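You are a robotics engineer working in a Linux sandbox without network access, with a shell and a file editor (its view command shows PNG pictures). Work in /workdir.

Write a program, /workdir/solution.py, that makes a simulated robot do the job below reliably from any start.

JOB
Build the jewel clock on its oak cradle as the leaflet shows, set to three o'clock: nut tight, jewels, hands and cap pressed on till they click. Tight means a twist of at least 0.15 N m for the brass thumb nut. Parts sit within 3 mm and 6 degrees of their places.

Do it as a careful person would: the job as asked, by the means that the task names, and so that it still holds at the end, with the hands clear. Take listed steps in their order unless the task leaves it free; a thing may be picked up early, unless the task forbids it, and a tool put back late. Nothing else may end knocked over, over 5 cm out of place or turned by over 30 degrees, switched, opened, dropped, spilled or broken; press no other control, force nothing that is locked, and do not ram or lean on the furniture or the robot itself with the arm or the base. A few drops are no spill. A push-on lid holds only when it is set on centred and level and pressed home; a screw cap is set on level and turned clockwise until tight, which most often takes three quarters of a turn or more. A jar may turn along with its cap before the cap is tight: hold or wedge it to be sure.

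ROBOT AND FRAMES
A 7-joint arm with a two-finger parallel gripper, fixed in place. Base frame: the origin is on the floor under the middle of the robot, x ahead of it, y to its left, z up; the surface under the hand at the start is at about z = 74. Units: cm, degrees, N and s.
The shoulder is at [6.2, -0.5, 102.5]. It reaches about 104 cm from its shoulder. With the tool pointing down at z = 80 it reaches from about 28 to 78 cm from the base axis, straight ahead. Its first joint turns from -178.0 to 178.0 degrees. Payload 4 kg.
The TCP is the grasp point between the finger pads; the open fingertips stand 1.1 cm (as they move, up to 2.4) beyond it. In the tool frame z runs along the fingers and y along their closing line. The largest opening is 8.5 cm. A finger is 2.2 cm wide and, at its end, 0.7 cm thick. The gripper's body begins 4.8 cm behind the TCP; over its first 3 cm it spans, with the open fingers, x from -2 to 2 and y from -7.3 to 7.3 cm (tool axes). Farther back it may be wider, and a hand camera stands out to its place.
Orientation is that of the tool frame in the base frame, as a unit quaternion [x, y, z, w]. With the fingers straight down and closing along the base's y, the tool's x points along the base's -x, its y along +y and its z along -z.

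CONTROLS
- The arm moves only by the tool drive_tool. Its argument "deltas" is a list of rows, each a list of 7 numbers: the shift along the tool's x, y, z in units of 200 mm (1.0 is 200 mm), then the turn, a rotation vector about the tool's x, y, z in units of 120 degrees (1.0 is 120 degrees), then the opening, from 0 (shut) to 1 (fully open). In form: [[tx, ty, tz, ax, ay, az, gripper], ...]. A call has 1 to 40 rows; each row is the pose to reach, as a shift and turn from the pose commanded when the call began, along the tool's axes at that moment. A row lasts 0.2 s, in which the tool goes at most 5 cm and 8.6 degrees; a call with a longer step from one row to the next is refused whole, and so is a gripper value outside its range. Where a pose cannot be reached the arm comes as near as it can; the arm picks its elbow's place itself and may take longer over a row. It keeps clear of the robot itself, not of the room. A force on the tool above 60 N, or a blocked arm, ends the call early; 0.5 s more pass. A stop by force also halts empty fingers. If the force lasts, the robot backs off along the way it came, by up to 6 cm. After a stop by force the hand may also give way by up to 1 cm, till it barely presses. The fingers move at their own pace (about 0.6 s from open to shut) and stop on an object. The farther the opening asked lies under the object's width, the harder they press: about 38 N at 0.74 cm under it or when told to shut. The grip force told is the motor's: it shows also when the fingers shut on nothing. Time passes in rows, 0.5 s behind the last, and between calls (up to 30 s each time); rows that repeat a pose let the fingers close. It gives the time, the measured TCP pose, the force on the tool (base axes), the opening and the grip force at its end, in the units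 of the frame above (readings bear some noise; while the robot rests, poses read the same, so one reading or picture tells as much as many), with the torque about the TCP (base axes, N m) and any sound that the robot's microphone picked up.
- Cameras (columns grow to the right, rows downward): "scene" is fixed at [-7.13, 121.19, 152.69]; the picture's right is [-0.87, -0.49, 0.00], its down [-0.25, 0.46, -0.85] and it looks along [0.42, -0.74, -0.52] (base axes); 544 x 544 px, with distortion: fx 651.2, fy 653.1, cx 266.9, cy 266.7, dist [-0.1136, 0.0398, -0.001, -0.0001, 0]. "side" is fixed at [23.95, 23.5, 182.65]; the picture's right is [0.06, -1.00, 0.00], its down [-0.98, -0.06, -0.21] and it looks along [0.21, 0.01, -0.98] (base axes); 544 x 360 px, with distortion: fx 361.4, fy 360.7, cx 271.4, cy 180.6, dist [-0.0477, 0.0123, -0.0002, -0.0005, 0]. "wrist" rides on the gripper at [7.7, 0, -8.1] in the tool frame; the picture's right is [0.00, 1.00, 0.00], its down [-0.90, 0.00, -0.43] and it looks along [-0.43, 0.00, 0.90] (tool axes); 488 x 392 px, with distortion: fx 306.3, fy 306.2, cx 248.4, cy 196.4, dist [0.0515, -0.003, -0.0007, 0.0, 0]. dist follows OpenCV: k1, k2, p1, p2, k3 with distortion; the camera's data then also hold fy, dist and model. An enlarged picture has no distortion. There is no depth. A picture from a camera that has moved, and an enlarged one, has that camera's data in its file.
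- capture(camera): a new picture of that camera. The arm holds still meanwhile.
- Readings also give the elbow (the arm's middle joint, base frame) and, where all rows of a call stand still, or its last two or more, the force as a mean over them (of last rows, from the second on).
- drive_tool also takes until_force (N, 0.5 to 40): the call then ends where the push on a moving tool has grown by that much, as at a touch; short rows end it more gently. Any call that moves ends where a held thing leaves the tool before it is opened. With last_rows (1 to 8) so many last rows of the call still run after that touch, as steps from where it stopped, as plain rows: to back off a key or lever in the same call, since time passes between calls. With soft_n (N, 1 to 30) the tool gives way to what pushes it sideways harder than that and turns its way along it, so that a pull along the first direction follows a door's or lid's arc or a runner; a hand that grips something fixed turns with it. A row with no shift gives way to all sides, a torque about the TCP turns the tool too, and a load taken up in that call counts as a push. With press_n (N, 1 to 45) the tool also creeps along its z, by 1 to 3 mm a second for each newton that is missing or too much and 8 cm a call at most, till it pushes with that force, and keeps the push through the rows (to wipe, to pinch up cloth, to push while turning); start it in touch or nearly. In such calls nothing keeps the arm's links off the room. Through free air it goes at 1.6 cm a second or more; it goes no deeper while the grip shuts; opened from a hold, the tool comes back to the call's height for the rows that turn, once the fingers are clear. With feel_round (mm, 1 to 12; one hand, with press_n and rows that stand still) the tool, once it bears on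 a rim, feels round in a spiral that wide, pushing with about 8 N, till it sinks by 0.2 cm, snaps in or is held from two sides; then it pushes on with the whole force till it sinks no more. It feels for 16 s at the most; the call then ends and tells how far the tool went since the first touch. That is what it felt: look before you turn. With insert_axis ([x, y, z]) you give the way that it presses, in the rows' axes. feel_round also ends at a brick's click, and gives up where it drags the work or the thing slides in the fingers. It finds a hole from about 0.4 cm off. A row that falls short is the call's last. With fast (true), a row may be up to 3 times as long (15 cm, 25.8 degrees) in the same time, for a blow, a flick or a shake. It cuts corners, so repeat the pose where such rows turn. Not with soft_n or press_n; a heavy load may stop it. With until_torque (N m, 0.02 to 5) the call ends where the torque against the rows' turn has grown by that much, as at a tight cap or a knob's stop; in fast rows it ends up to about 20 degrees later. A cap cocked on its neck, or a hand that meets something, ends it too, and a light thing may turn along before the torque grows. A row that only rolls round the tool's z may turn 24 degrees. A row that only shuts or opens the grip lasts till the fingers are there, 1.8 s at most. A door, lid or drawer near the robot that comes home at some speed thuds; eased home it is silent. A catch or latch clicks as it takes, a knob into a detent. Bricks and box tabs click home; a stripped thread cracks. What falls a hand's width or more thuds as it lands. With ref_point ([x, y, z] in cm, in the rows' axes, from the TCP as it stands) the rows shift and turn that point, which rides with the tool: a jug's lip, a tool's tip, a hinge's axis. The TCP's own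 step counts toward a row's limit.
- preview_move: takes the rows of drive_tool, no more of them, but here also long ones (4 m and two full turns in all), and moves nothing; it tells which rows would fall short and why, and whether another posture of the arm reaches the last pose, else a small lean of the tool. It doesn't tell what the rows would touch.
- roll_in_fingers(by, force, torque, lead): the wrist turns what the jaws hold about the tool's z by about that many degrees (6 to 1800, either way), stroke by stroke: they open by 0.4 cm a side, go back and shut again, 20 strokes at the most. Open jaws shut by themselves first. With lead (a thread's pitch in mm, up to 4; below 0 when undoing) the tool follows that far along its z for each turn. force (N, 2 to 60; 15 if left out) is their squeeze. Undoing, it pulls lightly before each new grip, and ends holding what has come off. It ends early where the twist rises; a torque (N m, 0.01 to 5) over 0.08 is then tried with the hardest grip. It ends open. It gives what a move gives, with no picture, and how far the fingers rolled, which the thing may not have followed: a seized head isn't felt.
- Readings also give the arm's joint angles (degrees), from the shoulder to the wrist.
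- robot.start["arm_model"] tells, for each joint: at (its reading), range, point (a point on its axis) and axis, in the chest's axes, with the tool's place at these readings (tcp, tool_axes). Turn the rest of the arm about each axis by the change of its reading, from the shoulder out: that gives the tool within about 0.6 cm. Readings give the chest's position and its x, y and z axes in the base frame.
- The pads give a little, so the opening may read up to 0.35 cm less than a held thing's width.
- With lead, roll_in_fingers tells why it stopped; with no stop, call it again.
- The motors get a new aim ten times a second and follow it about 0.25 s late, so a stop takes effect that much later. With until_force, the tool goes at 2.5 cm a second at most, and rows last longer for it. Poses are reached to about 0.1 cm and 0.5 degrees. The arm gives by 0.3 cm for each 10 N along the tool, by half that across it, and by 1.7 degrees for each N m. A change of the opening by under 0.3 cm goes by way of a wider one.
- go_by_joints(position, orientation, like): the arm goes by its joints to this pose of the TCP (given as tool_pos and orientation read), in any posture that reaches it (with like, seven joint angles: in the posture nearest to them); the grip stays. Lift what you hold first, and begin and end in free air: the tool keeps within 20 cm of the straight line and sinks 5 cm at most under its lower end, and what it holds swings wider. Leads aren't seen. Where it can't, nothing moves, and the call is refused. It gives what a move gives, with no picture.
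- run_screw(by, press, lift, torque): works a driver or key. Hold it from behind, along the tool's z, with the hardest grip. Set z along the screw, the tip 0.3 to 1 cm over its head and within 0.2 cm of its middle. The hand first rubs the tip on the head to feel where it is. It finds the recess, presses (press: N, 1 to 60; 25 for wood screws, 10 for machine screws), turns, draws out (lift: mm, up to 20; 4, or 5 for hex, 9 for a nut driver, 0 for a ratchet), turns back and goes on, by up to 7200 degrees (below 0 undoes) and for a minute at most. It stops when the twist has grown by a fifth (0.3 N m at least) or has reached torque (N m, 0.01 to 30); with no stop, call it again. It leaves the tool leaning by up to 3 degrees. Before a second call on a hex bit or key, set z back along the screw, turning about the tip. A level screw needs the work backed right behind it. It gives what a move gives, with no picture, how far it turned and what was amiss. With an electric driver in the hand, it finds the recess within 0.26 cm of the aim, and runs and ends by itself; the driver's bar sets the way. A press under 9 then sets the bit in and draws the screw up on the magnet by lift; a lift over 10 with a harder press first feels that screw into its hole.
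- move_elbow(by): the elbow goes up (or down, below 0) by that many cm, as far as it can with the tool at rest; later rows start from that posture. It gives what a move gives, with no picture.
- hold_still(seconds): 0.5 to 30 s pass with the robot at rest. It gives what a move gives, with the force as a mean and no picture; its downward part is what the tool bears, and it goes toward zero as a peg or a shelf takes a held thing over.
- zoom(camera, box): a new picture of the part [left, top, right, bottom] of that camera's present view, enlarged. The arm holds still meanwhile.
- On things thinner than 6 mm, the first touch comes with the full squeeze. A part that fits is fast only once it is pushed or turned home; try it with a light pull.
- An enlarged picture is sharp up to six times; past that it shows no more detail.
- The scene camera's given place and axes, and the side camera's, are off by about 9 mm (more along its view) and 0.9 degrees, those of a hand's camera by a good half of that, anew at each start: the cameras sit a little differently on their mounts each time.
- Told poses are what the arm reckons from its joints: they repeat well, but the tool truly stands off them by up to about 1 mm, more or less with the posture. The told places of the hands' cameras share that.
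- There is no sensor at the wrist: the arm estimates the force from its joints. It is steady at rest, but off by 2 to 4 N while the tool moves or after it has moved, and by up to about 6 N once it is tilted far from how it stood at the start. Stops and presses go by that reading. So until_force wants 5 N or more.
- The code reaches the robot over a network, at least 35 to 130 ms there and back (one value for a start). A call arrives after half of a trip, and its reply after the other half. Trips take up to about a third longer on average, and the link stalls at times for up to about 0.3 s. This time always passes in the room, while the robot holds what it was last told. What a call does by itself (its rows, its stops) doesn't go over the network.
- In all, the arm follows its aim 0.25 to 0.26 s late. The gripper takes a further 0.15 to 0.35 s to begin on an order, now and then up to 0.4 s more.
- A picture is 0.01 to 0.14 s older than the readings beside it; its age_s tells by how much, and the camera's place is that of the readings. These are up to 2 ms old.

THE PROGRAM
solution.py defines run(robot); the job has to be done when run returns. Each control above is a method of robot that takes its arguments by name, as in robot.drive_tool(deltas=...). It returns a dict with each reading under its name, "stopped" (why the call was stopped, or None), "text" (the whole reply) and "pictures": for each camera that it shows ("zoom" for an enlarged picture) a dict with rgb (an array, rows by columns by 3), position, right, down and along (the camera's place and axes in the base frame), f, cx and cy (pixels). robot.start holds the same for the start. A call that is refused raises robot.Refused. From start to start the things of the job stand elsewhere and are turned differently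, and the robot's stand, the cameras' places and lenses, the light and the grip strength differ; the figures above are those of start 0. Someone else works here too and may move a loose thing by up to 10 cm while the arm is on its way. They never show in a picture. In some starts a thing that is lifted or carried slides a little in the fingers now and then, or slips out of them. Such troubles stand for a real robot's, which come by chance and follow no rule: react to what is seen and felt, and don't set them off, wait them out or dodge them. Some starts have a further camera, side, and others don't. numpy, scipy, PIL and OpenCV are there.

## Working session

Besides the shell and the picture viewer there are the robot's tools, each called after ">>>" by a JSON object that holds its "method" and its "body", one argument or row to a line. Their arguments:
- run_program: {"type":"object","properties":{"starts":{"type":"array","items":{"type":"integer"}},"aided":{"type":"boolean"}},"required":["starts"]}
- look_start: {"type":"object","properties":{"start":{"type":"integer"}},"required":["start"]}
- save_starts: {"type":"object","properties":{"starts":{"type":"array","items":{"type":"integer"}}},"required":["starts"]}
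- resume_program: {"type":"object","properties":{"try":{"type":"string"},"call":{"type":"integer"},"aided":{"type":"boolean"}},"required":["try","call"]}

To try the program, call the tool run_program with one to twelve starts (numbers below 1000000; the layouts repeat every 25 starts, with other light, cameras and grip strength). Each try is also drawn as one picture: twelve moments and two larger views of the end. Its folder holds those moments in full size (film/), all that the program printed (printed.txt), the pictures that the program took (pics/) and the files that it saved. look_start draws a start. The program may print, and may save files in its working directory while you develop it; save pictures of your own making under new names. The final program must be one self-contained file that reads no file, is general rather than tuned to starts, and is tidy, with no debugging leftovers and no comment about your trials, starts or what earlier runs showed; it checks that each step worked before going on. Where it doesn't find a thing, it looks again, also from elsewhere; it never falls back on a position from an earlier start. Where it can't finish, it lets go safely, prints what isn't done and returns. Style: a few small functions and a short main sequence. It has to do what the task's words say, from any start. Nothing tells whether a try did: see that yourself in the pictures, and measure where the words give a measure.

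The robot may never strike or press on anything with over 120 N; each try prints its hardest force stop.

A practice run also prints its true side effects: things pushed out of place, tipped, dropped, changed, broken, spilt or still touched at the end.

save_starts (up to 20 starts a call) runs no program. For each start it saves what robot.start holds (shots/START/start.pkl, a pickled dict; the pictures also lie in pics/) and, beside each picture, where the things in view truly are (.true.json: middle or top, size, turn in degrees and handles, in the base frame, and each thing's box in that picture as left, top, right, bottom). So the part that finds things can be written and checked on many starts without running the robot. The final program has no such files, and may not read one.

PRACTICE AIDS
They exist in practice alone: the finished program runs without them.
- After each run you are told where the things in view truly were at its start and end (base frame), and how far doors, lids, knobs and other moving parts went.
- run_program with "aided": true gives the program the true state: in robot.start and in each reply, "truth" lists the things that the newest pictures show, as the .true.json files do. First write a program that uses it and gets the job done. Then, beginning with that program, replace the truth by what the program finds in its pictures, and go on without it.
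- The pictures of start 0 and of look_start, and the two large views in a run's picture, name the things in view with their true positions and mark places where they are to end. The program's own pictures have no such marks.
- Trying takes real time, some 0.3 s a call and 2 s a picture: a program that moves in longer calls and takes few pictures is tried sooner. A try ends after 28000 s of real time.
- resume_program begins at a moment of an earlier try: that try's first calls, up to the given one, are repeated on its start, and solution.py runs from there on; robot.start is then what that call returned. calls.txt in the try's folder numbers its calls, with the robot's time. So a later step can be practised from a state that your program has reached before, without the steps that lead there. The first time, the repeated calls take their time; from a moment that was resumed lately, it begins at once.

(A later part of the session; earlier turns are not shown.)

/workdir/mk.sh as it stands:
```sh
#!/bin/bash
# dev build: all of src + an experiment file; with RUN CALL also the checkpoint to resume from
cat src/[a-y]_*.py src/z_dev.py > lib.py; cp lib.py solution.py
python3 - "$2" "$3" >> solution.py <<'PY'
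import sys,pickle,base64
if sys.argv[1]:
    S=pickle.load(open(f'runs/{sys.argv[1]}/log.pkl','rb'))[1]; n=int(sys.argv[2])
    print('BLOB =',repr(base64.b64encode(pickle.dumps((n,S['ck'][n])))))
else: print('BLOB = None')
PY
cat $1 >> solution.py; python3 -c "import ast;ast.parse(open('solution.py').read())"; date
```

```bash
cd /workdir && cat src/j_fit.py src/k_main.py src/z_dev.py; cat pp.sh show.py ofl.py
```

```text
# ---------------------------------------------------------------- fitting a part

def look_in_hand(bench, views):
    """Measures how the part now sits in the fingers: it may have turned as they shut, or slid since."""
    part, tool = bench.part, views[0].tool
    pivot = apply(bench.held, part.middle)
    rolls = (0, -14, 14) if part.keep < 0 else (0,)
    yaws = {0: (0,), 1: (0, -5, 5, -10, 10, -15, 15)}.get(part.folds, (0, -4, 4))
    guesses = [tool @ pose(pivot + slide * Z, (roll, pitch, 0)) @ pose(-pivot) @ bench.held @ pose(turn=yaw * Z)
               for slide in (0, 0.5, 1.0) for pitch in (0, -10, 10) for roll in rolls for yaw in yaws]
    T, share = track(views, part.shape, guesses, 0.7, (0, 0, 10, 0.7, 0.7, 0))
    trace("in hand", share, rel(inv(tool) @ T @ inv(bench.held) @ pose(pivot), pose(pivot)), bench.arm.width)
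    if share < 0.4:
        raise Trouble("it does not show clearly in the fingers")
    bench.held = inv(tool) @ T
    for view in views:
        view.covers.append((part.shape, T))


def tool_on_seat(bench):
    """Where the tool stands when its load is seated; a round part is turned so that the fingers have room."""
    part, posts = bench.part, bench.posts()
    pads = hand_points(part.width, 0.8)[0]
    tools = [bench.seat(part) @ pose(turn=spin * Z) @ inv(bench.held) for spin in ([0] if part.folds else range(0, 360, 15))]
    posts = posts[(posts[:, 3] > apply(tools[0], pads)[:, 2].min() + 0.3) & (norm(posts[:, :2] - bench.seat(part)[:2, 3]) > 2)]

    def cost(tool):
        room = (norm(apply(tool, pads[pads[:, 2] > 1.5])[:, None, :2] - posts[:, :2]) - posts[:, 2]).min(initial=0.9)
        return abs(tilt_and_heading(tool)[1]) / 100 - 3 * room + 9 * (not reachable(tool) or not reachable(nudged(tool, 8 * Z)))

    return min(tools, key=cost)


def line_up(bench):
    """Hangs the part over its seat, looks at both, and returns the tool's pose that seats it."""
    arm, part = bench.arm, bench.part
    tool, height = tool_on_seat(bench), part.entry + (1.3 if part.folds > 1 else 1.8)
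    bench.travel(nudged(tool, height * Z))
    for _ in range(3):
        if abs(arm.width - part.width) > 0.45:
            raise Trouble("it is no longer between the fingers")
        middle = apply(arm.at @ bench.held, part.middle)
        views = [arm.picture(middle - 1.5 * Z, 4.5 if part.radius < 2 and part.shape is not JEWEL else 8),
                 arm.picture(middle, min(part.width / 2 + 1.2, 4) if part.folds < 2 else 5)]
        look_in_hand(bench, views)
        if part.mark:
            clock, share = track(views[:1], part.mark, [bench.clock], 0.6, SLIDE if part.mark in (POCKET, FACE) else SLIDE[:5] + (99,))
            trace("mark", share, rel(clock, bench.clock))
            if share < 0.3:
                raise Trouble("its seat is not where it was")
            bench.clock = clock
        now, seat = arm.at @ bench.held, bench.seat(part)
        if not part.folds:
            seat = nudged(now, (seat - now)[:3, 3], swing(now[:3, 2], Z))
        tool = seat @ inv(bench.held)
        off = inv(arm.at) @ nudged(tool, height * Z)
        if norm(tilt_and_heading(tool)[0]) > 42 or not reachable(tool):
            raise Trouble("it sits askew in the fingers")
        if norm(off[:3, 3]) < 0.6 and norm(turn_of(off)) < 8:
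            break
        arm.move(nudged(tool, height * Z))
    return tool


def push_on(bench, tool):
    """Lowers the part onto its seat, feeling for the hole if it catches; returns whether it got there."""
    arm, part, clicks = bench.arm, bench.part, bench.arm.clicks

    def gap():
        return arm.reading()[2, 3] - tool[2, 3] - part.short

    arm.move(nudged(tool, (part.entry + 0.5) * Z))
    arm.move(nudged(tool, (part.short - 0.3) * Z), step=0.2, until_force=7); say(arm, "in"); trace("gap", gap(), (arm.reading() - tool)[:2, 3])
    if part.keep < 0:  # a thin part that is past the shaft's tip slides down by itself
        return gap() + part.short < part.entry - 1.2
    for push in (12, 18):
        if arm.clicks > clicks if part.clicks else gap() < 0.3:
            break
        if gap() < 0.3:
            arm.move(nudged(arm.at, -0.8 * Z), step=0.1, until_force=push)
        else:
            arm.drive([arm.at] * 3, press_n=push - 3, feel_round=2.5, insert_axis=(-arm.at[2, :3]).tolist())
        say(arm, f"push {push}"); trace("gap", gap(), (arm.reading() - tool)[:2, 3])
    return arm.clicks > clicks if part.clicks else gap() < 0.3


def mount(bench):
    """Puts the held part on its seat and lets go of it."""
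    arm, part = bench.arm, bench.part
    for _ in range(3):
        if push_on(bench, line_up(bench)):
            if part.shape is NUT:  # a quarter turn starts it on the thread
                axis = bench.clock[:3, 3]
                arm.drive([pose(axis - 0.008 * k * Z, -6.5 * k * Z) @ pose(-axis) @ arm.at for k in range(1, 15)], until_torque=0.15)
                say(arm, "first turn")
            let_go(bench, 0.8); say(arm, "let go")
            return
        arm.move(nudged(arm.at, (part.entry + 1) * Z), step=0.5)
    raise Trouble("it does not go on")


def tighten(bench):
    """Runs the nut down stroke by stroke, then pulls it up slowly to well over the twist asked."""
    arm, axis = bench.arm, bench.clock[:3, 3]
    grasp = pointing(axis + (2.17 + fingertip(2.35)) * Z, azimuth(axis) + 120)
    arm.opening = 3.5
    bench.travel(nudged(grasp, 2 * Z))
    for _ in range(18):
        arm.move(grasp, step=1)
        arm.grip(0)
        if abs(arm.width - 2.3) > 0.3:
            arm.grip(3.5)
            raise Trouble("the fingers missed it")
        snug = arm.roll(240, until_torque=0.13); say(arm, "stroke")
        tight = snug and arm.roll(45, step=1.5, until_torque=0.35)
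        if snug: say(arm, "tighten"); trace(tilt_and_heading(arm.at)[1])
        arm.grip(3.5)
        if tight:
            return
        arm.roll((tilt_and_heading(arm.at)[1] - 120 + 330) % 360 - 330)
    raise Trouble("it does not come tight")


def press_on_top(bench, part):
    """Presses on a part with the fingertips."""
    arm, seat, clicks = bench.arm, bench.seat(part)[:3, 3], bench.arm.clicks
    top = 1.6 if part.shape is MOVEMENT else part.corners[:, 2].max()
    tool = pointing(seat + (top + fingertip(part.straddle)) * Z, azimuth(seat))
    arm.opening = part.straddle
    bench.travel(nudged(tool, (part.entry + 0.8) * Z))
    for push in (8, 13, 18) if part.clicks else (7,):
        arm.move(nudged(tool, -(0.04 * push) * Z), step=0.2 if push < 9 else 0.1, until_force=push); say(arm, f"tamp {part.name} {push}")
        trace("top", arm.reading()[2, 3] - tool[2, 3])
        if arm.clicks > clicks:
            break
    bench.rise()


def is_seated(bench, part):
    """Measures the part on its seat from two sides, and with it where the clock now stands."""
    seat = bench.seat(part)
    views = bench.look_at(apply(seat, part.middle), min(part.radius + 2, 10))
    shape, start = (BARE_SHAFT, bench.clock) if part.shape is MOVEMENT else (part.shape, seat)
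    T = shown(views, shape, best_fit(views, shape, search(views, shape, [start], 0.4, 1.0), (0, 0, 0, 2, 2, 0)))
    off, turn, share = (T - start)[:3, 3], turn_of(T @ inv(start)), support(views, shape, T)[0]
    trace("seated", part.name, share, off, turn)
    if share < 0.38 or off[2] > 0.2 or norm(turn[:2]) > 5 or part.folds and abs(turn[2]) > 4.5:
        return False
    if part.shape in (MOVEMENT, FACE):
        bench.clock = nudged(bench.clock, off * (1, 1, 0), turn * Z * (part.shape is FACE))
    elif part.shape is RING:
        bench.clock = track(views, BARE_SHAFT, [bench.clock], 0.5, SLIDE[:5] + (99,))[0]
    return True


def secure(bench, part, clicks):
    """Makes sure that the part is home; clicks is the count of catches taken before it was fitted."""
    arm = bench.arm
    if part.shape is NUT:
        tighten(bench)
    bench.rise()
    if part.clicks and arm.clicks <= clicks:
        press_on_top(bench, part)
    if (part.shape is not JEWEL or arm.clicks <= clicks) and not is_seated(bench, part):
        press_on_top(bench, part)
        if not is_seated(bench, part):
            raise Trouble("it is not on its seat")
    others = [other for other in PARTS if other.clicks and other not in bench.todo]
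    for other in sorted(others[::-1], key=lambda other: norm((other.seat - part.seat)[:2, 3])):
        if arm.clicks < clicks + part.clicks:  # another catch has let go
            press_on_top(bench, other)


# ---------------------------------------------------------------- the job

def recover(bench):
    """Gets the hand empty and clear, and looks at what has changed."""
    arm, part = bench.arm, bench.part
    here = np.r_[apply(arm.at, 2 * Z)[:2], bench.frame[2, 3] + BOARD_Z]
    if part and abs(arm.width - part.width) < 0.45:
        set_down(bench)
    else:
        bench.part = bench.held = None
        bench.rise()
        bench.survey.look([here])
        bench.lost_at = here
    if norm((here - bench.clock[:3, 3])[:2]) < 12:
        find_clock(bench)


def install(bench, part):
    """Finds a part, stands it upright if need be, fits it and checks it; starts over when something goes wrong."""
    clicks, trouble = bench.arm.clicks, None
    for _ in range(12):
        try:
            if trouble:
                recover(bench)
                trouble = None
            T = find(bench, part)
            off = inv(bench.seat(part)) @ T
            if norm(off[:2, 3]) > 0.4 or tilt_of(off) > 12 or part.folds and norm(turn_of(off)) > 6:
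                hold = plan_fitting(bench, part, T)
                if hold is None:
                    hold, up = plan_turning(bench, part, T)
                    if hold is None:
                        raise Trouble("the fingers cannot get at it")
                    pick(bench, part, T, hold)
                    set_down(bench, up)
                    checkpoint(bench, "turned " + part.name)
                    continue
                pick(bench, part, T, hold)
                mount(bench)
            secure(bench, part, clicks)
            return
        except Trouble as new:
            trouble = new
            print(f"{part.name}: {trouble}"); trace("TROUBLE", part.name, trouble)
    raise Trouble(f"the {part.name} could not be fitted")


def build(robot):
    bench = restore(robot, BLOB) if BLOB else Bench(Arm(Proxy(robot)))
    while bench.todo:
        TAG[0] = bench.todo[0].name; checkpoint(bench, "next " + bench.todo[0].name)
        install(bench, bench.todo[0])
        bench.todo.pop(0)
    checkpoint(bench, "end")
    for part in PARTS[5:]:
        TAG[0] = 'final'
    views = bench.look_at(bench.clock[:3, 3] + Z, 9.5)
    bench.clock = track(views, FACE, [bench.clock], 0.5, SLIDE)[0]
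    for part in PARTS[5:]:
        T = shown(views, part.shape, refine(views, part.shape, bench.seat(part), LEVEL))
        trace("final", part.name, support(views, part.shape, T)[0], rel(T, bench.seat(part))[[0, 1, 2, 5]])
    bench.arm.move(nudged(bench.arm.at, 5 * Z))
    trace("FINISHED clicks", bench.arm.clicks)


def run(robot):
    try:
        build(robot)
    except Exception:
        traceback.print_exc()
    dump()


# ---- development hooks
import pickle, time, traceback, base64, zlib
np.set_printoptions(precision=2, suppress=True, linewidth=170)
LOG = []
TAG = ['']
CALLS = [0]
def trace(*a):
    print(f'[{CALLS[0]}]', *[round(float(x), 2) if isinstance(x, (float, np.floating)) else x for x in a])
_vinit = View.__init__
def _logged(self, picture, mount, fix, width):
    _vinit(self, picture, mount, fix, width)
    self.n = len(LOG)
    LOG.append(dict(picture={k: v for k, v in picture.items() if k != 'rgb'}, png=cv2.imencode('.png', picture['rgb'])[1].tobytes(), mount=mount, fix=fix, width=width, tag=TAG[0], call=CALLS[0], fits=[]))
View.__init__ = _logged
STATE = {}
def dump():
    pickle.dump((LOG, STATE), open('log.pkl', 'wb'))
def shown(views, shape, T):
    name = [k for k, v in globals().items() if v is shape]
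    for v in views:
        if hasattr(v, 'n') and v.n < len(LOG): LOG[v.n]['fits'].append((v.outline(shape, T)[1]))
    return T
def rel(T, ref=np.eye(4)):
    D = inv(ref) @ T
    return np.r_[D[:3, 3], turn_of(D)].round(2)
class Proxy:
    def __init__(self, robot, verbose=False):
        self._r, self.start, self.Refused, self.verbose = robot, robot.start, robot.Refused, verbose
    def __getattr__(self, name):
        def call(**k):
            r = getattr(self._r, name)(**k)
            CALLS[0] += 1
            STATE.setdefault('calls', []).append((CALLS[0], name, {a: b for a, b in k.items() if a != 'deltas'}, r['text']))
            return r
        return call
def say(arm, what):
    r = arm.reply
    skip = ('tool_pos','force','wrist_torque','grip_width','gripper_force','stopped','text','pictures','orientation','joint angles','elbow','chest position','chest axes','clock',"joints allow a turn about the tool's z of")
    extra = [l for l in r['text'].split('\n') if l.split(':')[0] not in skip]
    text = '|'.join(l for l in extra if not l.startswith('mean force')).replace("; the commanded pose now lies on the row's line, as far along as the tool got", '').replace('the force on the tool changed by as much as was asked', 'FORCE').replace('; the commanded pose is now the measured one', '').replace('the torque grew by the amount asked', 'TORQUE')
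    trace(what, 'F', r['force'], 'Tz', r['wrist_torque'][2], 'w', r['grip_width'], text[:300])
def checkpoint(bench, name):
    a = bench.arm
    maps = {k: zlib.compress((np.where(m > 0.15, m, 0).clip(0, 2.5) * 20000).astype(np.uint16).tobytes()) for k, m in bench.survey.maps.items()}
    w = a.robot.start['pictures']['wrist']
    STATE.setdefault('ck', {})[CALLS[0]] = dict(name=name, arm={k: v for k, v in vars(a).items() if k != 'robot'} | dict(reply={k: v for k, v in a.reply.items() if k != 'pictures'}),
        wrist={**w, 'rgb': np.zeros(w['rgb'].shape[:2] + (0,))}, maps=maps, rounds=bench.survey.rounds, todo=[p.name for p in bench.todo],
        bench={k: v for k, v in vars(bench).items() if k not in ('arm', 'survey', 'todo', 'part')} | dict(part=bench.part and bench.part.name), extra=dict(EXTRA))
    trace('==', name, a.reply['clock'], 'J3', a.reply['joint angles'][2])
EXTRA = {}
def restore(robot, blob):
    call, c = pickle.loads(base64.b64decode(blob))
    CALLS[0] = call
    p = Proxy(robot); p.start = {**robot.start, 'pictures': {'wrist': c['wrist']}}
    a = Arm.__new__(Arm); vars(a).update(c['arm']); a.robot = p
    b = Bench.__new__(Bench); vars(b).update(c['bench']); b.arm = a
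    b.part = b.part and [q for q in PARTS if q.name == b.part][0]
    b.survey = Survey(a, b.frame); b.survey.rounds = c['rounds']
    b.survey.maps = {k: np.frombuffer(zlib.decompress(m), np.uint16).reshape(PLAN.shape[:2]) / 20000 for k, m in c['maps'].items()}
    b.todo = [q for q in PARTS if q.name in c['todo']]
    EXTRA.update(c['extra'])
    return b
#!/bin/bash
# compact view of a printed.txt
sed -e 's/; the commanded pose now lies on the row.s line, as far along as the tool got//; s/the force on the tool changed by as much as was asked/FORCE/; s/; the commanded pose is now the measured one//; s/mean force/mF/; s/  */ /g; s/\[ /[/g; s/-0\. /0 /g; s/ 0\. / 0 /g; s/0\.\]/0]/g; s/ \]/]/g' runs/$1/printed.txt | grep -v -E "${2:-^$}" | cut -c1-${3:-260}
import sys
from ofl import *
L,S=load(sys.argv[1]); a,b=(int(x) for x in sys.argv[2].split(':')); cols=int(sys.argv[3]) if len(sys.argv)>3 else 3; sc=float(sys.argv[4]) if len(sys.argv)>4 else 1
ims=[]
for n,e in list(enumerate(L))[a:b if b else None]:
    im=cv2.imdecode(np.frombuffer(e['png'],np.uint8),1)[...,::-1].copy()
    for px,col in zip(e.get('fits',[]),[(0,255,0),(255,0,255),(255,255,0),(0,0,255)]*5):
        for p in px: cv2.circle(im,tuple(int(x) for x in np.round(p*16)),10,col,-1,cv2.LINE_AA,4)
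    im=cv2.resize(im,None,fx=sc,fy=sc,interpolation=cv2.INTER_AREA if sc<1 else cv2.INTER_CUBIC)
    cv2.putText(im,f"#{n} c{e.get('call')} {e['tag']}",(30,16),0,0.5,(255,255,255),1)
    ims.append(im)
sheet(ims,'v/show.png',cols)
from lib import *
import pickle, glob, json
def load(folder):
    L,S=pickle.load(open(folder+'/log.pkl','rb'))
    return L,S
def view(e):
    p=dict(e['picture']); p['rgb']=cv2.imdecode(np.frombuffer(e['png'],np.uint8),1)
    v=View(p,e['mount'],e['fix'],e['width']); LOG.clear(); v.tag=e['tag']; return v
def bgr(v): return np.ascontiguousarray(v.rgb[...,::-1])
def sheet(ims,out,cols=3,scale=1):
    ims=[cv2.resize(i,None,fx=scale,fy=scale,interpolation=cv2.INTER_AREA if scale<1 else cv2.INTER_CUBIC) for i in ims]
    H=max(i.shape[0] for i in ims); W=max(i.shape[1] for i in ims); rows=(len(ims)+cols-1)//cols
    M=np.zeros((rows*H,cols*W,3),np.uint8)
    for k,i in enumerate(ims):
        r,c=divmod(k,cols); M[r*H:r*H+i.shape[0],c*W:c*W+i.shape[1]]=i
        cv2.putText(M,str(k),(c*W+4,r*H+16),0,0.5,(0,255,255),1)
    cv2.imwrite(out,M)
def draw(im,v,shape,T,col=(0,255,0)):
    _,px,_,_=v.outline(shape,T)
    for p in px: cv2.circle(im,tuple(np.round(p*16).astype(int)),8,col,-1,cv2.LINE_AA,4)
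    return im
```

```bash
cd /workdir && ./mk.sh x0.py && ls runs | tail -5
```

```text
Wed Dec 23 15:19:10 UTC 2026
013_start0
014_start0
014_start10
015_start0
016_start0
```

>>> {"method": "run_program", "body": {
  "starts": [0,10,4,9]
}}

```text
start 0: the program ran to its end; ended at 793 s after 527 calls; force stops 0; side effects: none; picture: runs/017_start0/film.png
truly, at the start (base frame, cm): black clock movement middle [47.7, 58.7, 78.5], turned -95.0 degrees; red rubber ring middle [43.0, 44.0, 76.1], turned -90.0 degrees; cream clock face middle [62.9, 42.0, 75.7], turned 9.0 degrees; silver washer middle [43.0, 50.0, 76.1], turned -90.0 degrees; brass thumb nut middle [37.1, 55.9, 74.4], turned -55.0 degrees; red jewel middle [63.4, -15.9, 75.7], turned -130.0 degrees; orange jewel middle [47.7, -8.4, 75.7], turned -103.0 degrees; yellow jewel middle [37.0, 27.2, 74.8], turned -175.0 degrees; green jewel middle [69.9, -13.3, 75.7], turned -29.0 degrees; blue jewel middle [59.5, -15.9, 75.7], turned 106.0 degrees; purple jewel middle [41.3, 28.2, 75.7], turned -153.0 degrees; red jewel middle [55.0, -17.2, 75.7], turned 173.0 degrees; orange jewel middle [48.3, 0.4, 75.7], turned -13.0 degrees; yellow jewel middle [35.7, 16.4, 74.8], turned 34.0 degrees; green jewel middle [35.5, 22.2, 74.8], turned -125.0 degrees; blue jewel middle [35.8, -1.5, 74.8], turned 3.0 degrees
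truly, at the end (base frame, cm): black clock movement middle [55.5, 19.6, 79.2], turned -91.0 degrees; red rubber ring middle [54.7, 19.7, 77.3], turned -122.0 degrees; cream clock face middle [55.6, 19.7, 78.3], turned -90.0 degrees; silver washer middle [54.7, 19.7, 79.3], turned -128.0 degrees; brass thumb nut middle [54.6, 19.7, 79.9], turned -60.0 degrees; red jewel middle [61.8, 19.7, 78.9], turned -105.0 degrees; orange jewel middle [48.6, 23.2, 78.9], turned -45.0 degrees; yellow jewel middle [51.1, 25.8, 78.9], turned -149.0 degrees; green jewel middle [54.7, 12.6, 78.9], turned 1.0 degrees; blue jewel middle [51.2, 13.5, 78.9], turned 135.0 degrees; purple jewel middle [60.8, 23.2, 78.9], turned 120.0 degrees; red jewel middle [47.6, 19.6, 78.9], turned -89.0 degrees; orange jewel middle [60.9, 16.1, 78.9], turned 30.0 degrees; yellow jewel middle [58.3, 13.5, 78.9], turned 16.0 degrees; green jewel middle [54.7, 26.8, 78.9], turned 0.0 degrees; blue jewel middle [58.2, 25.8, 78.9], turned 15.0 degrees
9]
[475] hold none
[475] hold none
minute hand: the fingers cannot get at it
[475] TROUBLE minute hand the fingers cannot get at it
[483] recognise minute hand 0.89 True [ 10.24 -23.31  -2.56  -2.05  -1.61  52.44]
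[483] dark [0.54 0.18]
[483] hold 0.56 0.52 [np.float64(352.51810349440746), 0] 0.0 48.61
[485] above 0.82 [-0.03  0.01 -0.   -0.    0.    0.02] [ 0.01  0.01 -0.02 -0.04 -0.02  0.08]
[488] grip 1.57 38.1
[492] in hand 0.62 [ 0.02 -0.03 -0.02 -0.   -0.93 -0.64] 1.57
[492] mark 0.56 [ 0.02  0.01  0.    0.    0.   -0.  ]
[494] in F [-2.9, 0.6, 2.0] Tz -0.03 w 1.57 heard: snap|stopped in row 11: FORCE
[494] gap -0.02 [-0.1  -0.06]
[495] let go F [0.4, 0.0, -0.8] Tz 0.0 w 2.35 
[500] seated minute hand 0.78 [-0.11 -0.02  0.03] [ 0.03 -0.03 -0.31]
[500] == next cap 751.0 J3 -1.0
[504] recognise cap 0.82 True [15.59 -1.09 -2.55  0.05 -0.21  3.71]
[504] hold 0.61 0.89 [np.float64(149.706964638111), 0] -0.0 133.9
[506] above 0.71 [0.08 0.01 0.   0.   0.   0.  ] [-0.02  0.03 -0.   -0.12 -0.06 -0.1 ]
[509] grip 1.32 38.3
[513] in hand 0.72 [-0.07 -0.04  0.02  0.17  0.4   7.88] 1.32
[513] mark 0.4 [-0.01  0.01  0.   -0.    0.   -0.  ]
[515] in F [-1.3, 1.2, 0.4] Tz 0.19 w 1.32 stopped in row 7: FORCE
[515] gap 0.34 [-0.08 -0.04]
[516] push 12 F [-1.2, -0.9, -0.5] Tz -0.08 w 1.32 the tool went since the first touch: [0.04, 0.04, -0.11]|heard: snap|stopped in row 3: it sank and bears again, or is held from two sides
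[516] gap -0.04 [-0.06  0.01]
[517] let go F [-1.4, -0.2, -1.5] Tz -0.12 w 2.13 
[522] seated cap 0.7 [0.02 0.02 0.11] [-0.05 -0.05 -2.95]
[522] == end 787.3 J3 5.1
[526] final red jewel at 12 0.81 [ 0.01 -0.01  0.07  0.97]
[526] final orange jewel at 1 0.75 [ 0.01 -0.01  0.11  0.61]
[526] final yellow jewel at 2 0.79 [ 0.   -0.02  0.1   0.03]
[526] final green jewel at 3 0.77 [-0.   -0.02  0.09  0.3 ]
[526] final blue jewel at 4 0.82 [-0.02 -0.02  0.09 -0.03]
[526] final purple jewel at 5 0.85 [-0.03 -0.01  0.1  -0.28]
[526] final red jewel at 6 0.82 [-0.15  0.01 -0.08  0.23]
[526] final orange jewel at 7 0.77 [-0.03  0.01  0.07 -1.05]
[526] final yellow jewel at 8 0.77 [-0.01  0.01  0.09 -0.1 ]
[526] final green jewel at 9 0.76 [-0.01  0.02  0.08  0.81]
[526] final blue jewel at 10 0.84 [0.   0.01 0.08 0.43]
[526] final purple jewel at 11 0.85 [ 0.01  0.01  0.05 -0.03]
[526] final hour hand 0.62 [ 0.01 -0.09  0.09 -0.13]
[526] final minute hand 0.69 [-0.09 -0.01  0.1  -0.39]
[526] final cap 0.76 [-0.08 -0.01  0.09  0.61]
[527] FINISHED clicks 15

start 10: the program ran to its end; ended at 720 s after 474 calls; force stops 0; side effects: none; picture: runs/017_start10/film.png
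truly, at the start (base frame, cm): black clock movement middle [25.0, 46.8, 78.5], turned 89.0 degrees; red rubber ring middle [20.5, 54.4, 76.1], turned -45.0 degrees; cream clock face middle [31.0, 69.7, 75.7], turned 60.0 degrees; silver washer middle [16.3, 58.7, 76.1], turned -45.0 degrees; brass thumb nut middle [6.0, 73.4, 74.4], turned 101.0 degrees; red jewel middle [39.0, 31.7, 75.7], turned 145.0 degrees; orange jewel middle [42.1, 59.6, 75.7], turned 107.0 degrees; yellow jewel middle [31.0, 40.8, 75.7], turned 98.0 degrees; green jewel middle [62.3, 43.2, 75.7], turned 168.0 degrees; blue jewel middle [53.7, 15.5, 75.7], turned -169.0 degrees; purple jewel middle [55.9, 24.3, 75.7], turned 158.0 degrees; red jewel middle [51.1, 32.5, 75.7], turned -27.0 degrees; orange jewel middle [65.0, 33.7, 75.7], turned 2.0 degrees; yellow jewel middle [81.7, 28.1, 75.7], turned 56.0 degrees; green jewel middle [33.2, 50.1, 75.7], turned -143.0 degrees; blue jewel middle [66.1, 9.1, 75.7], turned -31.0 degrees
truly, at the end (base frame, cm): black clock movement middle [46.5, 45.9, 79.2], turned -45.0 degrees; red rubber ring middle [46.0, 45.3, 77.3], turned -75.0 degrees; cream clock face middle [46.7, 45.9, 78.3], turned -45.0 degrees; silver washer middle [46.0, 45.3, 79.3], turned -73.0 degrees; brass thumb nut middle [45.9, 45.3, 79.9], turned 37.0 degrees; red jewel middle [41.0, 40.3, 78.9], turned 105.0 degrees; orange jewel middle [39.2, 43.4, 78.9], turned 150.0 degrees; yellow jewel middle [39.2, 47.1, 78.9], turned 106.0 degrees; green jewel middle [51.0, 40.3, 78.9], turned 180.0 degrees; blue jewel middle [47.9, 38.4, 78.9], turned -135.0 degrees; purple jewel middle [44.2, 38.4, 78.9], turned 151.0 degrees; red jewel middle [51.0, 50.3, 78.9], turned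 15.0 degrees; orange jewel middle [52.9, 47.1, 78.9], turned 60.0 degrees; yellow jewel middle [52.9, 43.5, 78.9], turned 120.0 degrees; green jewel middle [41.0, 50.3, 78.9], turned 166.0 degrees; blue jewel middle [44.2, 52.1, 78.9], turned 16.0 degrees
minute hand 650.4 J3 -8.4
[427] recognise minute hand 0.88 True [ -0.27 -36.54  -2.57  -0.6    0.2  -32.12]
[427] dark [0.63 0.18]
[427] hold 0.56 0.02 [np.float64(362.15059981426697), 0] 0.0 -1.35
[429] above 0.81 [ 0.04 -0.01 -0.    0.    0.    0.05] [-0.01 -0.01  0.01 -0.05  0.08 -0.02]
[432] grip 1.58 30.7
[436] in hand 0.56 [-0.13 -0.04  0.02 -0.43 -1.5  -0.03] 1.58
[436] mark 0.54 [ 0.09  0.04  0.   -0.    0.    0.  ]
[438] in F [-1.4, -0.2, 1.9] Tz -0.02 w 1.58 stopped in row 7: FORCE
[438] gap 1.39 [0.09 0.09]
[439] push 12 F [-1.5, 0.7, 2.0] Tz 0.01 w 1.58 the tool went since the first touch: [-0.19, -0.35, -1.38]|heard: snap|stopped in row 3: it sank and bears again, or is held from two sides
[439] gap -0.03 [-0.1  -0.25]
[440] let go F [-1.5, -0.5, 0.9] Tz 0.02 w 2.41 
[445] seated minute hand 0.8 [-0.12 -0.17  0.06] [ 0.04 -0.15 -0.27]
[445] == next cap 684.2 J3 -8.3
[449] recognise cap 0.83 True [ 10.44 -32.23  -2.51   0.    -0.09   8.69]
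[449] hold 1.2 1.2 [np.float64(337.3466925686374), 15] 15.0 6.93
[452] above 0.78 [-0.   -0.02  0.   -0.   -0.    0.  ] [ 0.01 -0.    0.    0.01 -0.   -0.02]
[456] grip 1.32 31.1
[460] in hand 0.71 [-0.04 -0.02 -0.1   0.34  0.54  0.09] 1.32
[460] mark 0.31 [-0.21 -0.04 -0.   -0.   -0.   -0.  ]
[462] in F [0.8, 0.2, 1.6] Tz 0.04 w 1.32 stopped in row 7: FORCE
[462] gap 0.08 [ 0.02 -0.04]
[463] push 12 F [1.3, 0.4, 1.1] Tz -0.02 w 1.32 heard: snap|stopped in row 8: FORCE
[463] gap -0.02 [ 0.04 -0.08]
[464] let go F [1.2, 0.4, 0.5] Tz 0.13 w 2.15 
[469] seated cap 0.6 [0.01 0.02 0.04] [ 0.14 -0.18 -1.32]
[469] == end 714.8 J3 -7.7
[473] final red jewel at 12 0.8 [ 0.01 -0.02  0.02  0.32]
[473] final orange jewel at 1 0.8 [ 0.01 -0.02  0.05  1.01]
[473] final yellow jewel at 2 0.7 [-0.   -0.02  0.07  0.82]
[473] final green jewel at 3 0.79 [-0.01 -0.03  0.07 -0.12]
[473] final blue jewel at 4 0.81 [-0.04 -0.03  0.04  0.03]
[473] final purple jewel at 5 0.83 [-0.06 -0.02  0.03  1.14]
[473] final red jewel at 6 0.81 [-0.06 -0.    0.04  0.28]
[473] final orange jewel at 7 0.8 [-0.05  0.02  0.04 -0.14]
[473] final yellow jewel at 8 0.8 [-0.02  0.02  0.07  0.66]
[473] final green jewel at 9 0.78 [-0.01  0.02  0.07  1.51]
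[473] final blue jewel at 10 0.78 [ 0.    0.01  0.08 -0.13]
[473] final purple jewel at 11 0.85 [ 0.01  0.01  0.04 -1.05]
[473] final hour hand 0.64 [-0.05 -0.1   0.07  0.44]
[473] final minute hand 0.68 [-0.11  0.04  0.07 -0.64]
[473] final cap 0.74 [-0.09  0.03  0.07 -0.28]
[474] FINISHED clicks 15

start 4: the program ran to its end; ended at 913 s after 568 calls; force stops 0; side effects: none; picture: runs/017_start4/film.png
truly, at the start (base frame, cm): black clock movement middle [2.8, 67.3, 78.3], turned -137.0 degrees; red rubber ring middle [13.4, 54.4, 76.1], turned -45.0 degrees; cream clock face middle [22.2, 68.9, 75.7], turned -45.0 degrees; silver washer middle [9.2, 58.7, 76.1], turned -45.0 degrees; brass thumb nut middle [-1.7, 73.5, 74.4], turned -159.0 degrees; red jewel middle [32.9, 24.6, 74.8], turned -118.0 degrees; orange jewel middle [56.1, 6.2, 75.7], turned -147.0 degrees; yellow jewel middle [69.7, 27.4, 75.7], turned 126.0 degrees; green jewel middle [61.7, 27.2, 75.7], turned -4.0 degrees; blue jewel middle [41.6, 25.7, 75.7], turned -28.0 degrees; purple jewel middle [50.9, 9.1, 74.8], turned 61.0 degrees; red jewel middle [35.8, 30.0, 75.7], turned 78.0 degrees; orange jewel middle [57.8, 22.2, 75.7], turned -13.0 degrees; yellow jewel middle [66.8, 39.2, 75.7], turned 123.0 degrees; green jewel middle [51.3, 55.3, 75.7], turned -81.0 degrees; blue jewel middle [58.5, 9.6, 75.7], turned -105.0 degrees
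truly, at the end (base frame, cm): black clock movement middle [39.5, 46.0, 79.2], turned -46.0 degrees; red rubber ring middle [38.9, 45.4, 77.3], turned -54.0 degrees; cream clock face middle [39.6, 46.0, 78.3], turned -45.0 degrees; silver washer middle [39.0, 45.4, 79.3], turned -76.0 degrees; brass thumb nut middle [38.9, 45.4, 79.9], turned 152.0 degrees; red jewel middle [44.0, 50.4, 78.9], turned -106.0 degrees; orange jewel middle [32.1, 43.5, 78.9], turned -58.0 degrees; yellow jewel middle [32.1, 47.2, 78.9], turned 165.0 degrees; green jewel middle [33.9, 50.4, 78.9], turned 31.0 degrees; blue jewel middle [40.8, 38.5, 78.9], turned -14.0 degrees; purple jewel middle [40.8, 52.2, 78.9], turned 16.0 degrees; red jewel middle [34.0, 40.3, 78.9], turned 30.0 degrees; orange jewel middle [45.8, 47.2, 78.9], turned 46.0 degrees; yellow jewel middle [45.8, 43.6, 78.9], turned 137.0 degrees; green jewel middle [44.0, 40.4, 78.9], turned -119.0 degrees; blue jewel middle [37.1, 52.2, 78.9], turned -61.0 degrees
.01  0.05  0.    0.   -0.   -0.69] [-0.   -0.01  0.03  0.03 -0.06 -0.19]
[496] grip 1.36 29.5
minute hand: it slipped out of the fingers
[497] TROUBLE minute hand it slipped out of the fingers
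[505] recognise minute hand 0.67 True [ -4.83 -40.06  -3.85 105.77  -3.9    6.65]
[505] dark [0.53 0.34]
[505] hold none
[505] hold none
minute hand: the fingers cannot get at it
[505] TROUBLE minute hand the fingers cannot get at it
[513] recognise minute hand 0.64 True [ -4.71 -39.92  -2.85  88.89   2.99  -2.69]
[513] dark [0.25 0.6 ]
[513] hold none
[513] hold none
minute hand: the fingers cannot get at it
[513] TROUBLE minute hand the fingers cannot get at it
[521] recognise minute hand 0.63 True [ -4.65 -39.92  -2.75  88.88   3.13  -2.89]
[521] dark [0.28 0.57]
[521] hold none
[521] hold 2.09 4.39 [np.float64(-86.15935753955478), 90] 0.0 -56.98
[523] above 0.49 [-0.09 -0.01  0.69  0.01 -0.14 -0.  ] [-0.01 -0.01  0.02  0.02  0.07  0.05]
[526] grip 0.0 24.2
minute hand: the fingers missed it
[527] TROUBLE minute hand the fingers missed it
[535] recognise minute hand 0.65 True [ -4.68 -39.93  -2.75  88.83   4.1   -3.04]
[535] dark [0.27 0.38]
[535] hold none
[535] hold none
minute hand: the fingers cannot get at it
[535] TROUBLE minute hand the fingers cannot get at it
[543] recognise minute hand 0.64 True [ -4.65 -39.94  -2.66  89.26   4.13  -3.34]
[543] dark [0.25 0.51]
[543] hold none
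[543] hold 2.09 4.39 [np.float64(-85.23366221800333), 90] 0.0 -56.78
[545] above 0.49 [-0.06 -0.01  0.59  0.1  -1.15  0.  ] [ 0.    0.02 -0.01  0.06 -0.03 -0.06]
minute hand: the fingers met something
[547] TROUBLE minute hand the fingers met something
[560] recognise minute hand 0.65 True [ -4.66 -39.93  -2.72  88.69   4.23  -3.18]
[560] dark [0.29 0.41]
[560] hold none
[560] hold none
minute hand: the fingers cannot get at it
[560] TROUBLE minute hand the fingers cannot get at it
[568] recognise minute hand 0.64 True [ -4.35 -39.94  -2.72  89.37   4.51  -3.44]
[568] dark [0.28 0.51]
[568] hold none
[568] hold none
minute hand: the fingers cannot get at it
[568] TROUBLE minute hand the fingers cannot get at it
Traceback (most recent call last):
  File "solution.py", line 1261, in run
    build(robot)
    ~~~~~^^^^^^^
  File "solution.py", line 1245, in build
    install(bench, bench.todo[0])
    ~~~~~~~^^^^^^^^^^^^^^^^^^^^^^
  File "solution.py", line 1238, in install
    raise Trouble(f"the {part.name} could not be fitted")
<run_path>.Trouble: the minute hand could not be fitted

start 9: the program ran to its end; ended at 946 s after 652 calls; force stops 0; side effects: none; picture: runs/017_start9/film.png
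truly, at the start (base frame, cm): black clock movement middle [46.4, 25.6, 78.5], turned -135.0 degrees; red rubber ring middle [17.0, 58.0, 76.1], turned -45.0 degrees; cream clock face middle [25.7, 72.4, 75.7], turned -45.0 degrees; silver washer middle [12.7, 62.2, 76.1], turned -45.0 degrees; brass thumb nut middle [12.0, 67.8, 75.3], turned 145.0 degrees; red jewel middle [39.3, 34.4, 75.7], turned -15.0 degrees; orange jewel middle [52.6, 11.7, 74.8], turned 77.0 degrees; yellow jewel middle [72.6, 24.8, 75.7], turned 41.0 degrees; green jewel middle [61.0, 12.2, 75.7], turned -153.0 degrees; blue jewel middle [59.9, 31.2, 75.7], turned -130.0 degrees; purple jewel middle [29.4, 39.5, 75.7], turned 45.0 degrees; red jewel middle [65.2, 31.3, 75.7], turned 47.0 degrees; orange jewel middle [74.1, 31.1, 75.7], turned 21.0 degrees; yellow jewel middle [69.1, 35.1, 75.7], turned 48.0 degrees; green jewel middle [64.3, 46.7, 75.7], turned -74.0 degrees; blue jewel middle [23.5, 43.4, 74.8], turned -48.0 degrees
truly, at the end (base frame, cm): black clock movement middle [43.1, 49.6, 79.2], turned -46.0 degrees; red rubber ring middle [42.4, 49.0, 77.3], turned -68.0 degrees; cream clock face middle [43.1, 49.7, 78.3], turned -45.0 degrees; silver washer middle [42.5, 49.0, 79.3], turned -75.0 degrees; brass thumb nut middle [42.5, 49.0, 79.9], turned 92.0 degrees; red jewel middle [37.5, 44.0, 78.9], turned -57.0 degrees; orange jewel middle [35.7, 47.2, 78.9], turned 150.0 degrees; yellow jewel middle [35.7, 50.9, 78.9], turned 90.0 degrees; green jewel middle [37.5, 54.0, 78.9], turned -104.0 degrees; blue jewel middle [44.4, 42.2, 78.9], turned -105.0 degrees; purple jewel middle [44.3, 55.9, 78.9], turned -15.0 degrees; red jewel middle [47.5, 54.0, 78.9],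 turned 76.0 degrees; orange jewel middle [49.4, 50.9, 78.9], turned 77.0 degrees; yellow jewel middle [49.4, 47.2, 78.9], turned 101.0 degrees; green jewel middle [47.5, 44.0, 78.9], turned -75.0 degrees; blue jewel middle [40.7, 55.9, 78.9], turned -45.0 degrees
1.9] Tz -0.01 w 2.29 
[602] seated hour hand 0.47 [-0.03 -0.02  0.05] [ 0.12 -0.16 -1.02]
[602] == next minute hand 874.0 J3 14.0
[606] recognise minute hand 0.75 True [ -2.4  -40.88  -3.16  22.09 -24.74  92.82]
[606] dark [0.26 0.19]
[606] hold 1.24 2.03 [np.float64(354.1835757909633), -15] 14.55 119.47
[608] above 0.77 [-0.   -0.01  0.   -0.17  0.02 -0.3 ] [ 0.03 -0.03 -0.04 -0.04  0.03  0.01]
[611] grip 1.64 44.9
[615] in hand 0.55 [-0.13  0.07 -0.04  5.87 -2.93 -0.1 ] 1.64
[615] mark 0.45 [ 0.05 -0.03  0.    0.    0.    0.  ]
[617] in F [0.2, -0.9, -1.6] Tz -0.11 w 1.64 stopped in row 9: FORCE
[617] gap 1.32 [0.05 0.08]
[618] push 12 F [1.4, 0.3, -0.7] Tz -0.01 w 1.64 the tool went since the first touch: [-0.24, -0.23, -1.38]|heard: snap|stopped in row 3: it sank and bears again, or is held from two sides
[618] gap -0.09 [-0.18 -0.13]
[619] let go F [0.0, 0.7, -3.4] Tz -0.04 w 2.47 
[624] seated minute hand 0.77 [-0.14 -0.03  0.06] [ 0.02  0.01 -0.42]
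[624] == next cap 911.4 J3 17.6
[628] recognise cap 0.72 True [ -3.75 -25.22  -2.59   0.37   0.9   -3.47]
[628] hold 0.61 0.01 [np.float64(354.03213123573005), 0] -0.0 1.15
[631] above 0.82 [-0.02 -0.01  0.    0.    0.    0.  ] [ 0.   -0.    0.01  0.05  0.09  0.12]
[634] grip 1.35 44.8
[638] in hand 0.67 [ 0.06  0.09  0.03  0.14 -0.1  -4.52] 1.35
[638] mark 0.37 [-0.05  0.01 -0.   -0.   -0.   -0.  ]
[640] in F [-1.0, -1.2, 1.2] Tz 0.06 w 1.35 heard: snap
[640] gap -0.02 [-0.01 -0.04]
[642] let go F [-0.2, 0.5, -2.8] Tz 0.02 w 2.13 
[647] seated cap 0.58 [-0.03  0.01  0.11] [-0.22  0.3  -2.27]
[647] == end 939.8 J3 17.5
[651] final red jewel at 12 0.76 [ 0.03 -0.03 -0.12 -0.12]
[651] final orange jewel at 1 0.66 [ 0.01 -0.07 -0.11 -0.11]
[651] final yellow jewel at 2 0.66 [-0.01 -0.06 -0.07 -0.37]
[651] final green jewel at 3 0.73 [-0.03 -0.09 -0.09  0.59]
[651] final blue jewel at 4 0.76 [-0.08 -0.08 -0.1   0.43]
[651] final purple jewel at 5 0.83 [-0.11 -0.06 -0.07 -0.19]
[651] final red jewel at 6 0.77 [-0.09 -0.02 -0.03  0.48]
[651] final orange jewel at 7 0.76 [-0.06  0.    0.03  0.42]
[651] final yellow jewel at 8 0.74 [-0.03  0.02  0.03 -0.33]
[651] final green jewel at 9 0.77 [-0.    0.01  0.05 -0.57]
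[651] final blue jewel at 10 0.76 [ 0.02  0.01  0.03 -0.26]
[651] final purple jewel at 11 0.81 [ 0.03 -0.   -0.06 -0.85]
[651] final hour hand 0.36 [ 0.03 -0.08  0.04  1.55]
[651] final minute hand 0.68 [-0.09 -0.03 -0.01 -0.46]
[651] final cap 0.71 [-0.06 -0.04 -0.01 -0.02]
[652] FINISHED clicks 15
```

View /workdir/runs/017_start0/film.png

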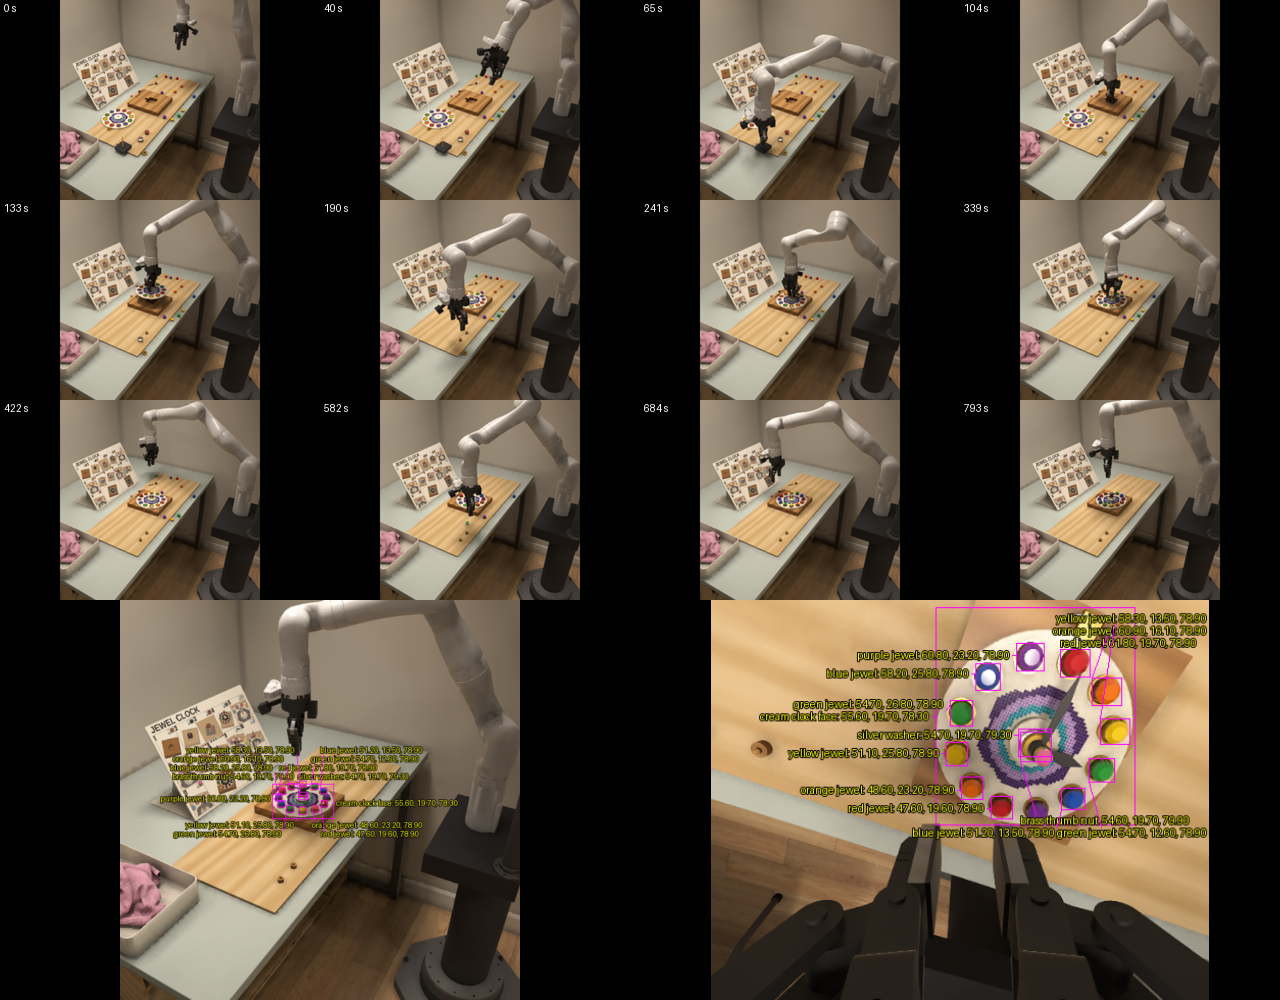

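```bash
cd /workdir; for s in 0 10 4 9; do echo "--- $s"; grep -E "TROUBLE|pop|thud|turned|push|tamp|tighten" runs/017_start$s/printed.txt | cut -c1-190; done
```

```text
--- 0
[198] tighten F [-0.4, -0.3, -1.8] Tz 0.04 w 2.24 stopped in row 4: TORQUE
[375] == turned green jewel at 9 576.4 J3 5.8
[389] == turned green jewel at 9 598.5 J3 6.9
[475] TROUBLE minute hand the fingers cannot get at it
[516] push 12 F [-1.2, -0.9, -0.5] Tz -0.08 w 1.32 the tool went since the first touch: [0.04, 0.04, -0.11]|heard: snap|stopped in row 3: it sank and bears again, or is held from two sides
--- 10
[188] tighten F [-1.5, -0.3, 1.0] Tz -0.05 w 2.24 stopped in row 19: TORQUE
[439] push 12 F [-1.5, 0.7, 2.0] Tz 0.01 w 1.58 the tool went since the first touch: [-0.19, -0.35, -1.38]|heard: snap|stopped in row 3: it sank and bears again, or is held from two sides
[463] push 12 F [1.3, 0.4, 1.1] Tz -0.02 w 1.32 heard: snap|stopped in row 8: FORCE
--- 4
[191] tighten F [-0.2, 1.5, 0.7] Tz -0.01 w 2.25 stopped in row 10: TORQUE
[417] TROUBLE hour hand it has been moved
[450] TROUBLE minute hand the fingers cannot get at it
[462] TROUBLE minute hand the fingers met something
[470] TROUBLE minute hand the fingers cannot get at it
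[482] TROUBLE minute hand the fingers met something
[497] TROUBLE minute hand it slipped out of the fingers
[505] TROUBLE minute hand the fingers cannot get at it
[513] TROUBLE minute hand the fingers cannot get at it
[527] TROUBLE minute hand the fingers missed it
[535] TROUBLE minute hand the fingers cannot get at it
[547] TROUBLE minute hand the fingers met something
[560] TROUBLE minute hand the fingers cannot get at it
[568] TROUBLE minute hand the fingers cannot get at it
--- 9
[190] tighten F [-0.5, 0.4, -1.9] Tz -0.01 w 2.24 stopped in row 15: TORQUE
[207] TROUBLE red jewel at 12 it slipped out of the fingers
[232] push 12 F [1.2, -2.2, -0.2] Tz -0.1 w 2.0 stopped in row 8: FORCE
[233] push 18 F [-2.0, -4.0, 11.4] Tz -0.05 w 2.0 
[240] push 12 F [0.8, -1.5, 0.7] Tz 0.01 w 2.0 stopped in row 8: FORCE
[241] push 18 F [-1.8, -4.6, 13.2] Tz 0.0 w 2.0 
[248] push 12 F [0.9, -0.3, -0.7] Tz -0.04 w 2.0 stopped in row 8: FORCE
[249] push 18 F [-1.6, -3.8, 10.8] Tz -0.04 w 2.0 
[250] TROUBLE red jewel at 12 it does not go on
[342] TROUBLE blue jewel at 4 it slipped out of the fingers
[373] push 12 F [-2.2, -6.0, 13.0] Tz 0.05 w 2.0 
[374] push 18 F [-4.5, -10.5, 25.4] Tz 0.02 w 2.0 
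[383] push 12 F [-1.9, -4.8, 14.6] Tz -0.05 w 2.0 
[384] push 18 F [-4.1, -9.7, 26.1] Tz -0.04 w 2.0 
[393] push 12 F [-0.1, -2.9, 9.9] Tz -0.12 w 2.0 
[394] push 18 F [-2.6, -7.8, 21.8] Tz -0.12 w 2.0 
[395] TROUBLE blue jewel at 4 it does not go on
[432] TROUBLE purple jewel at 5 it slipped out of the fingers
[618] push 12 F [1.4, 0.3, -0.7] Tz -0.01 w 1.64 the tool went since the first touch: [-0.24, -0.23, -1.38]|heard: snap|stopped in row 3: it sank and bears again, or is held from two sides
```

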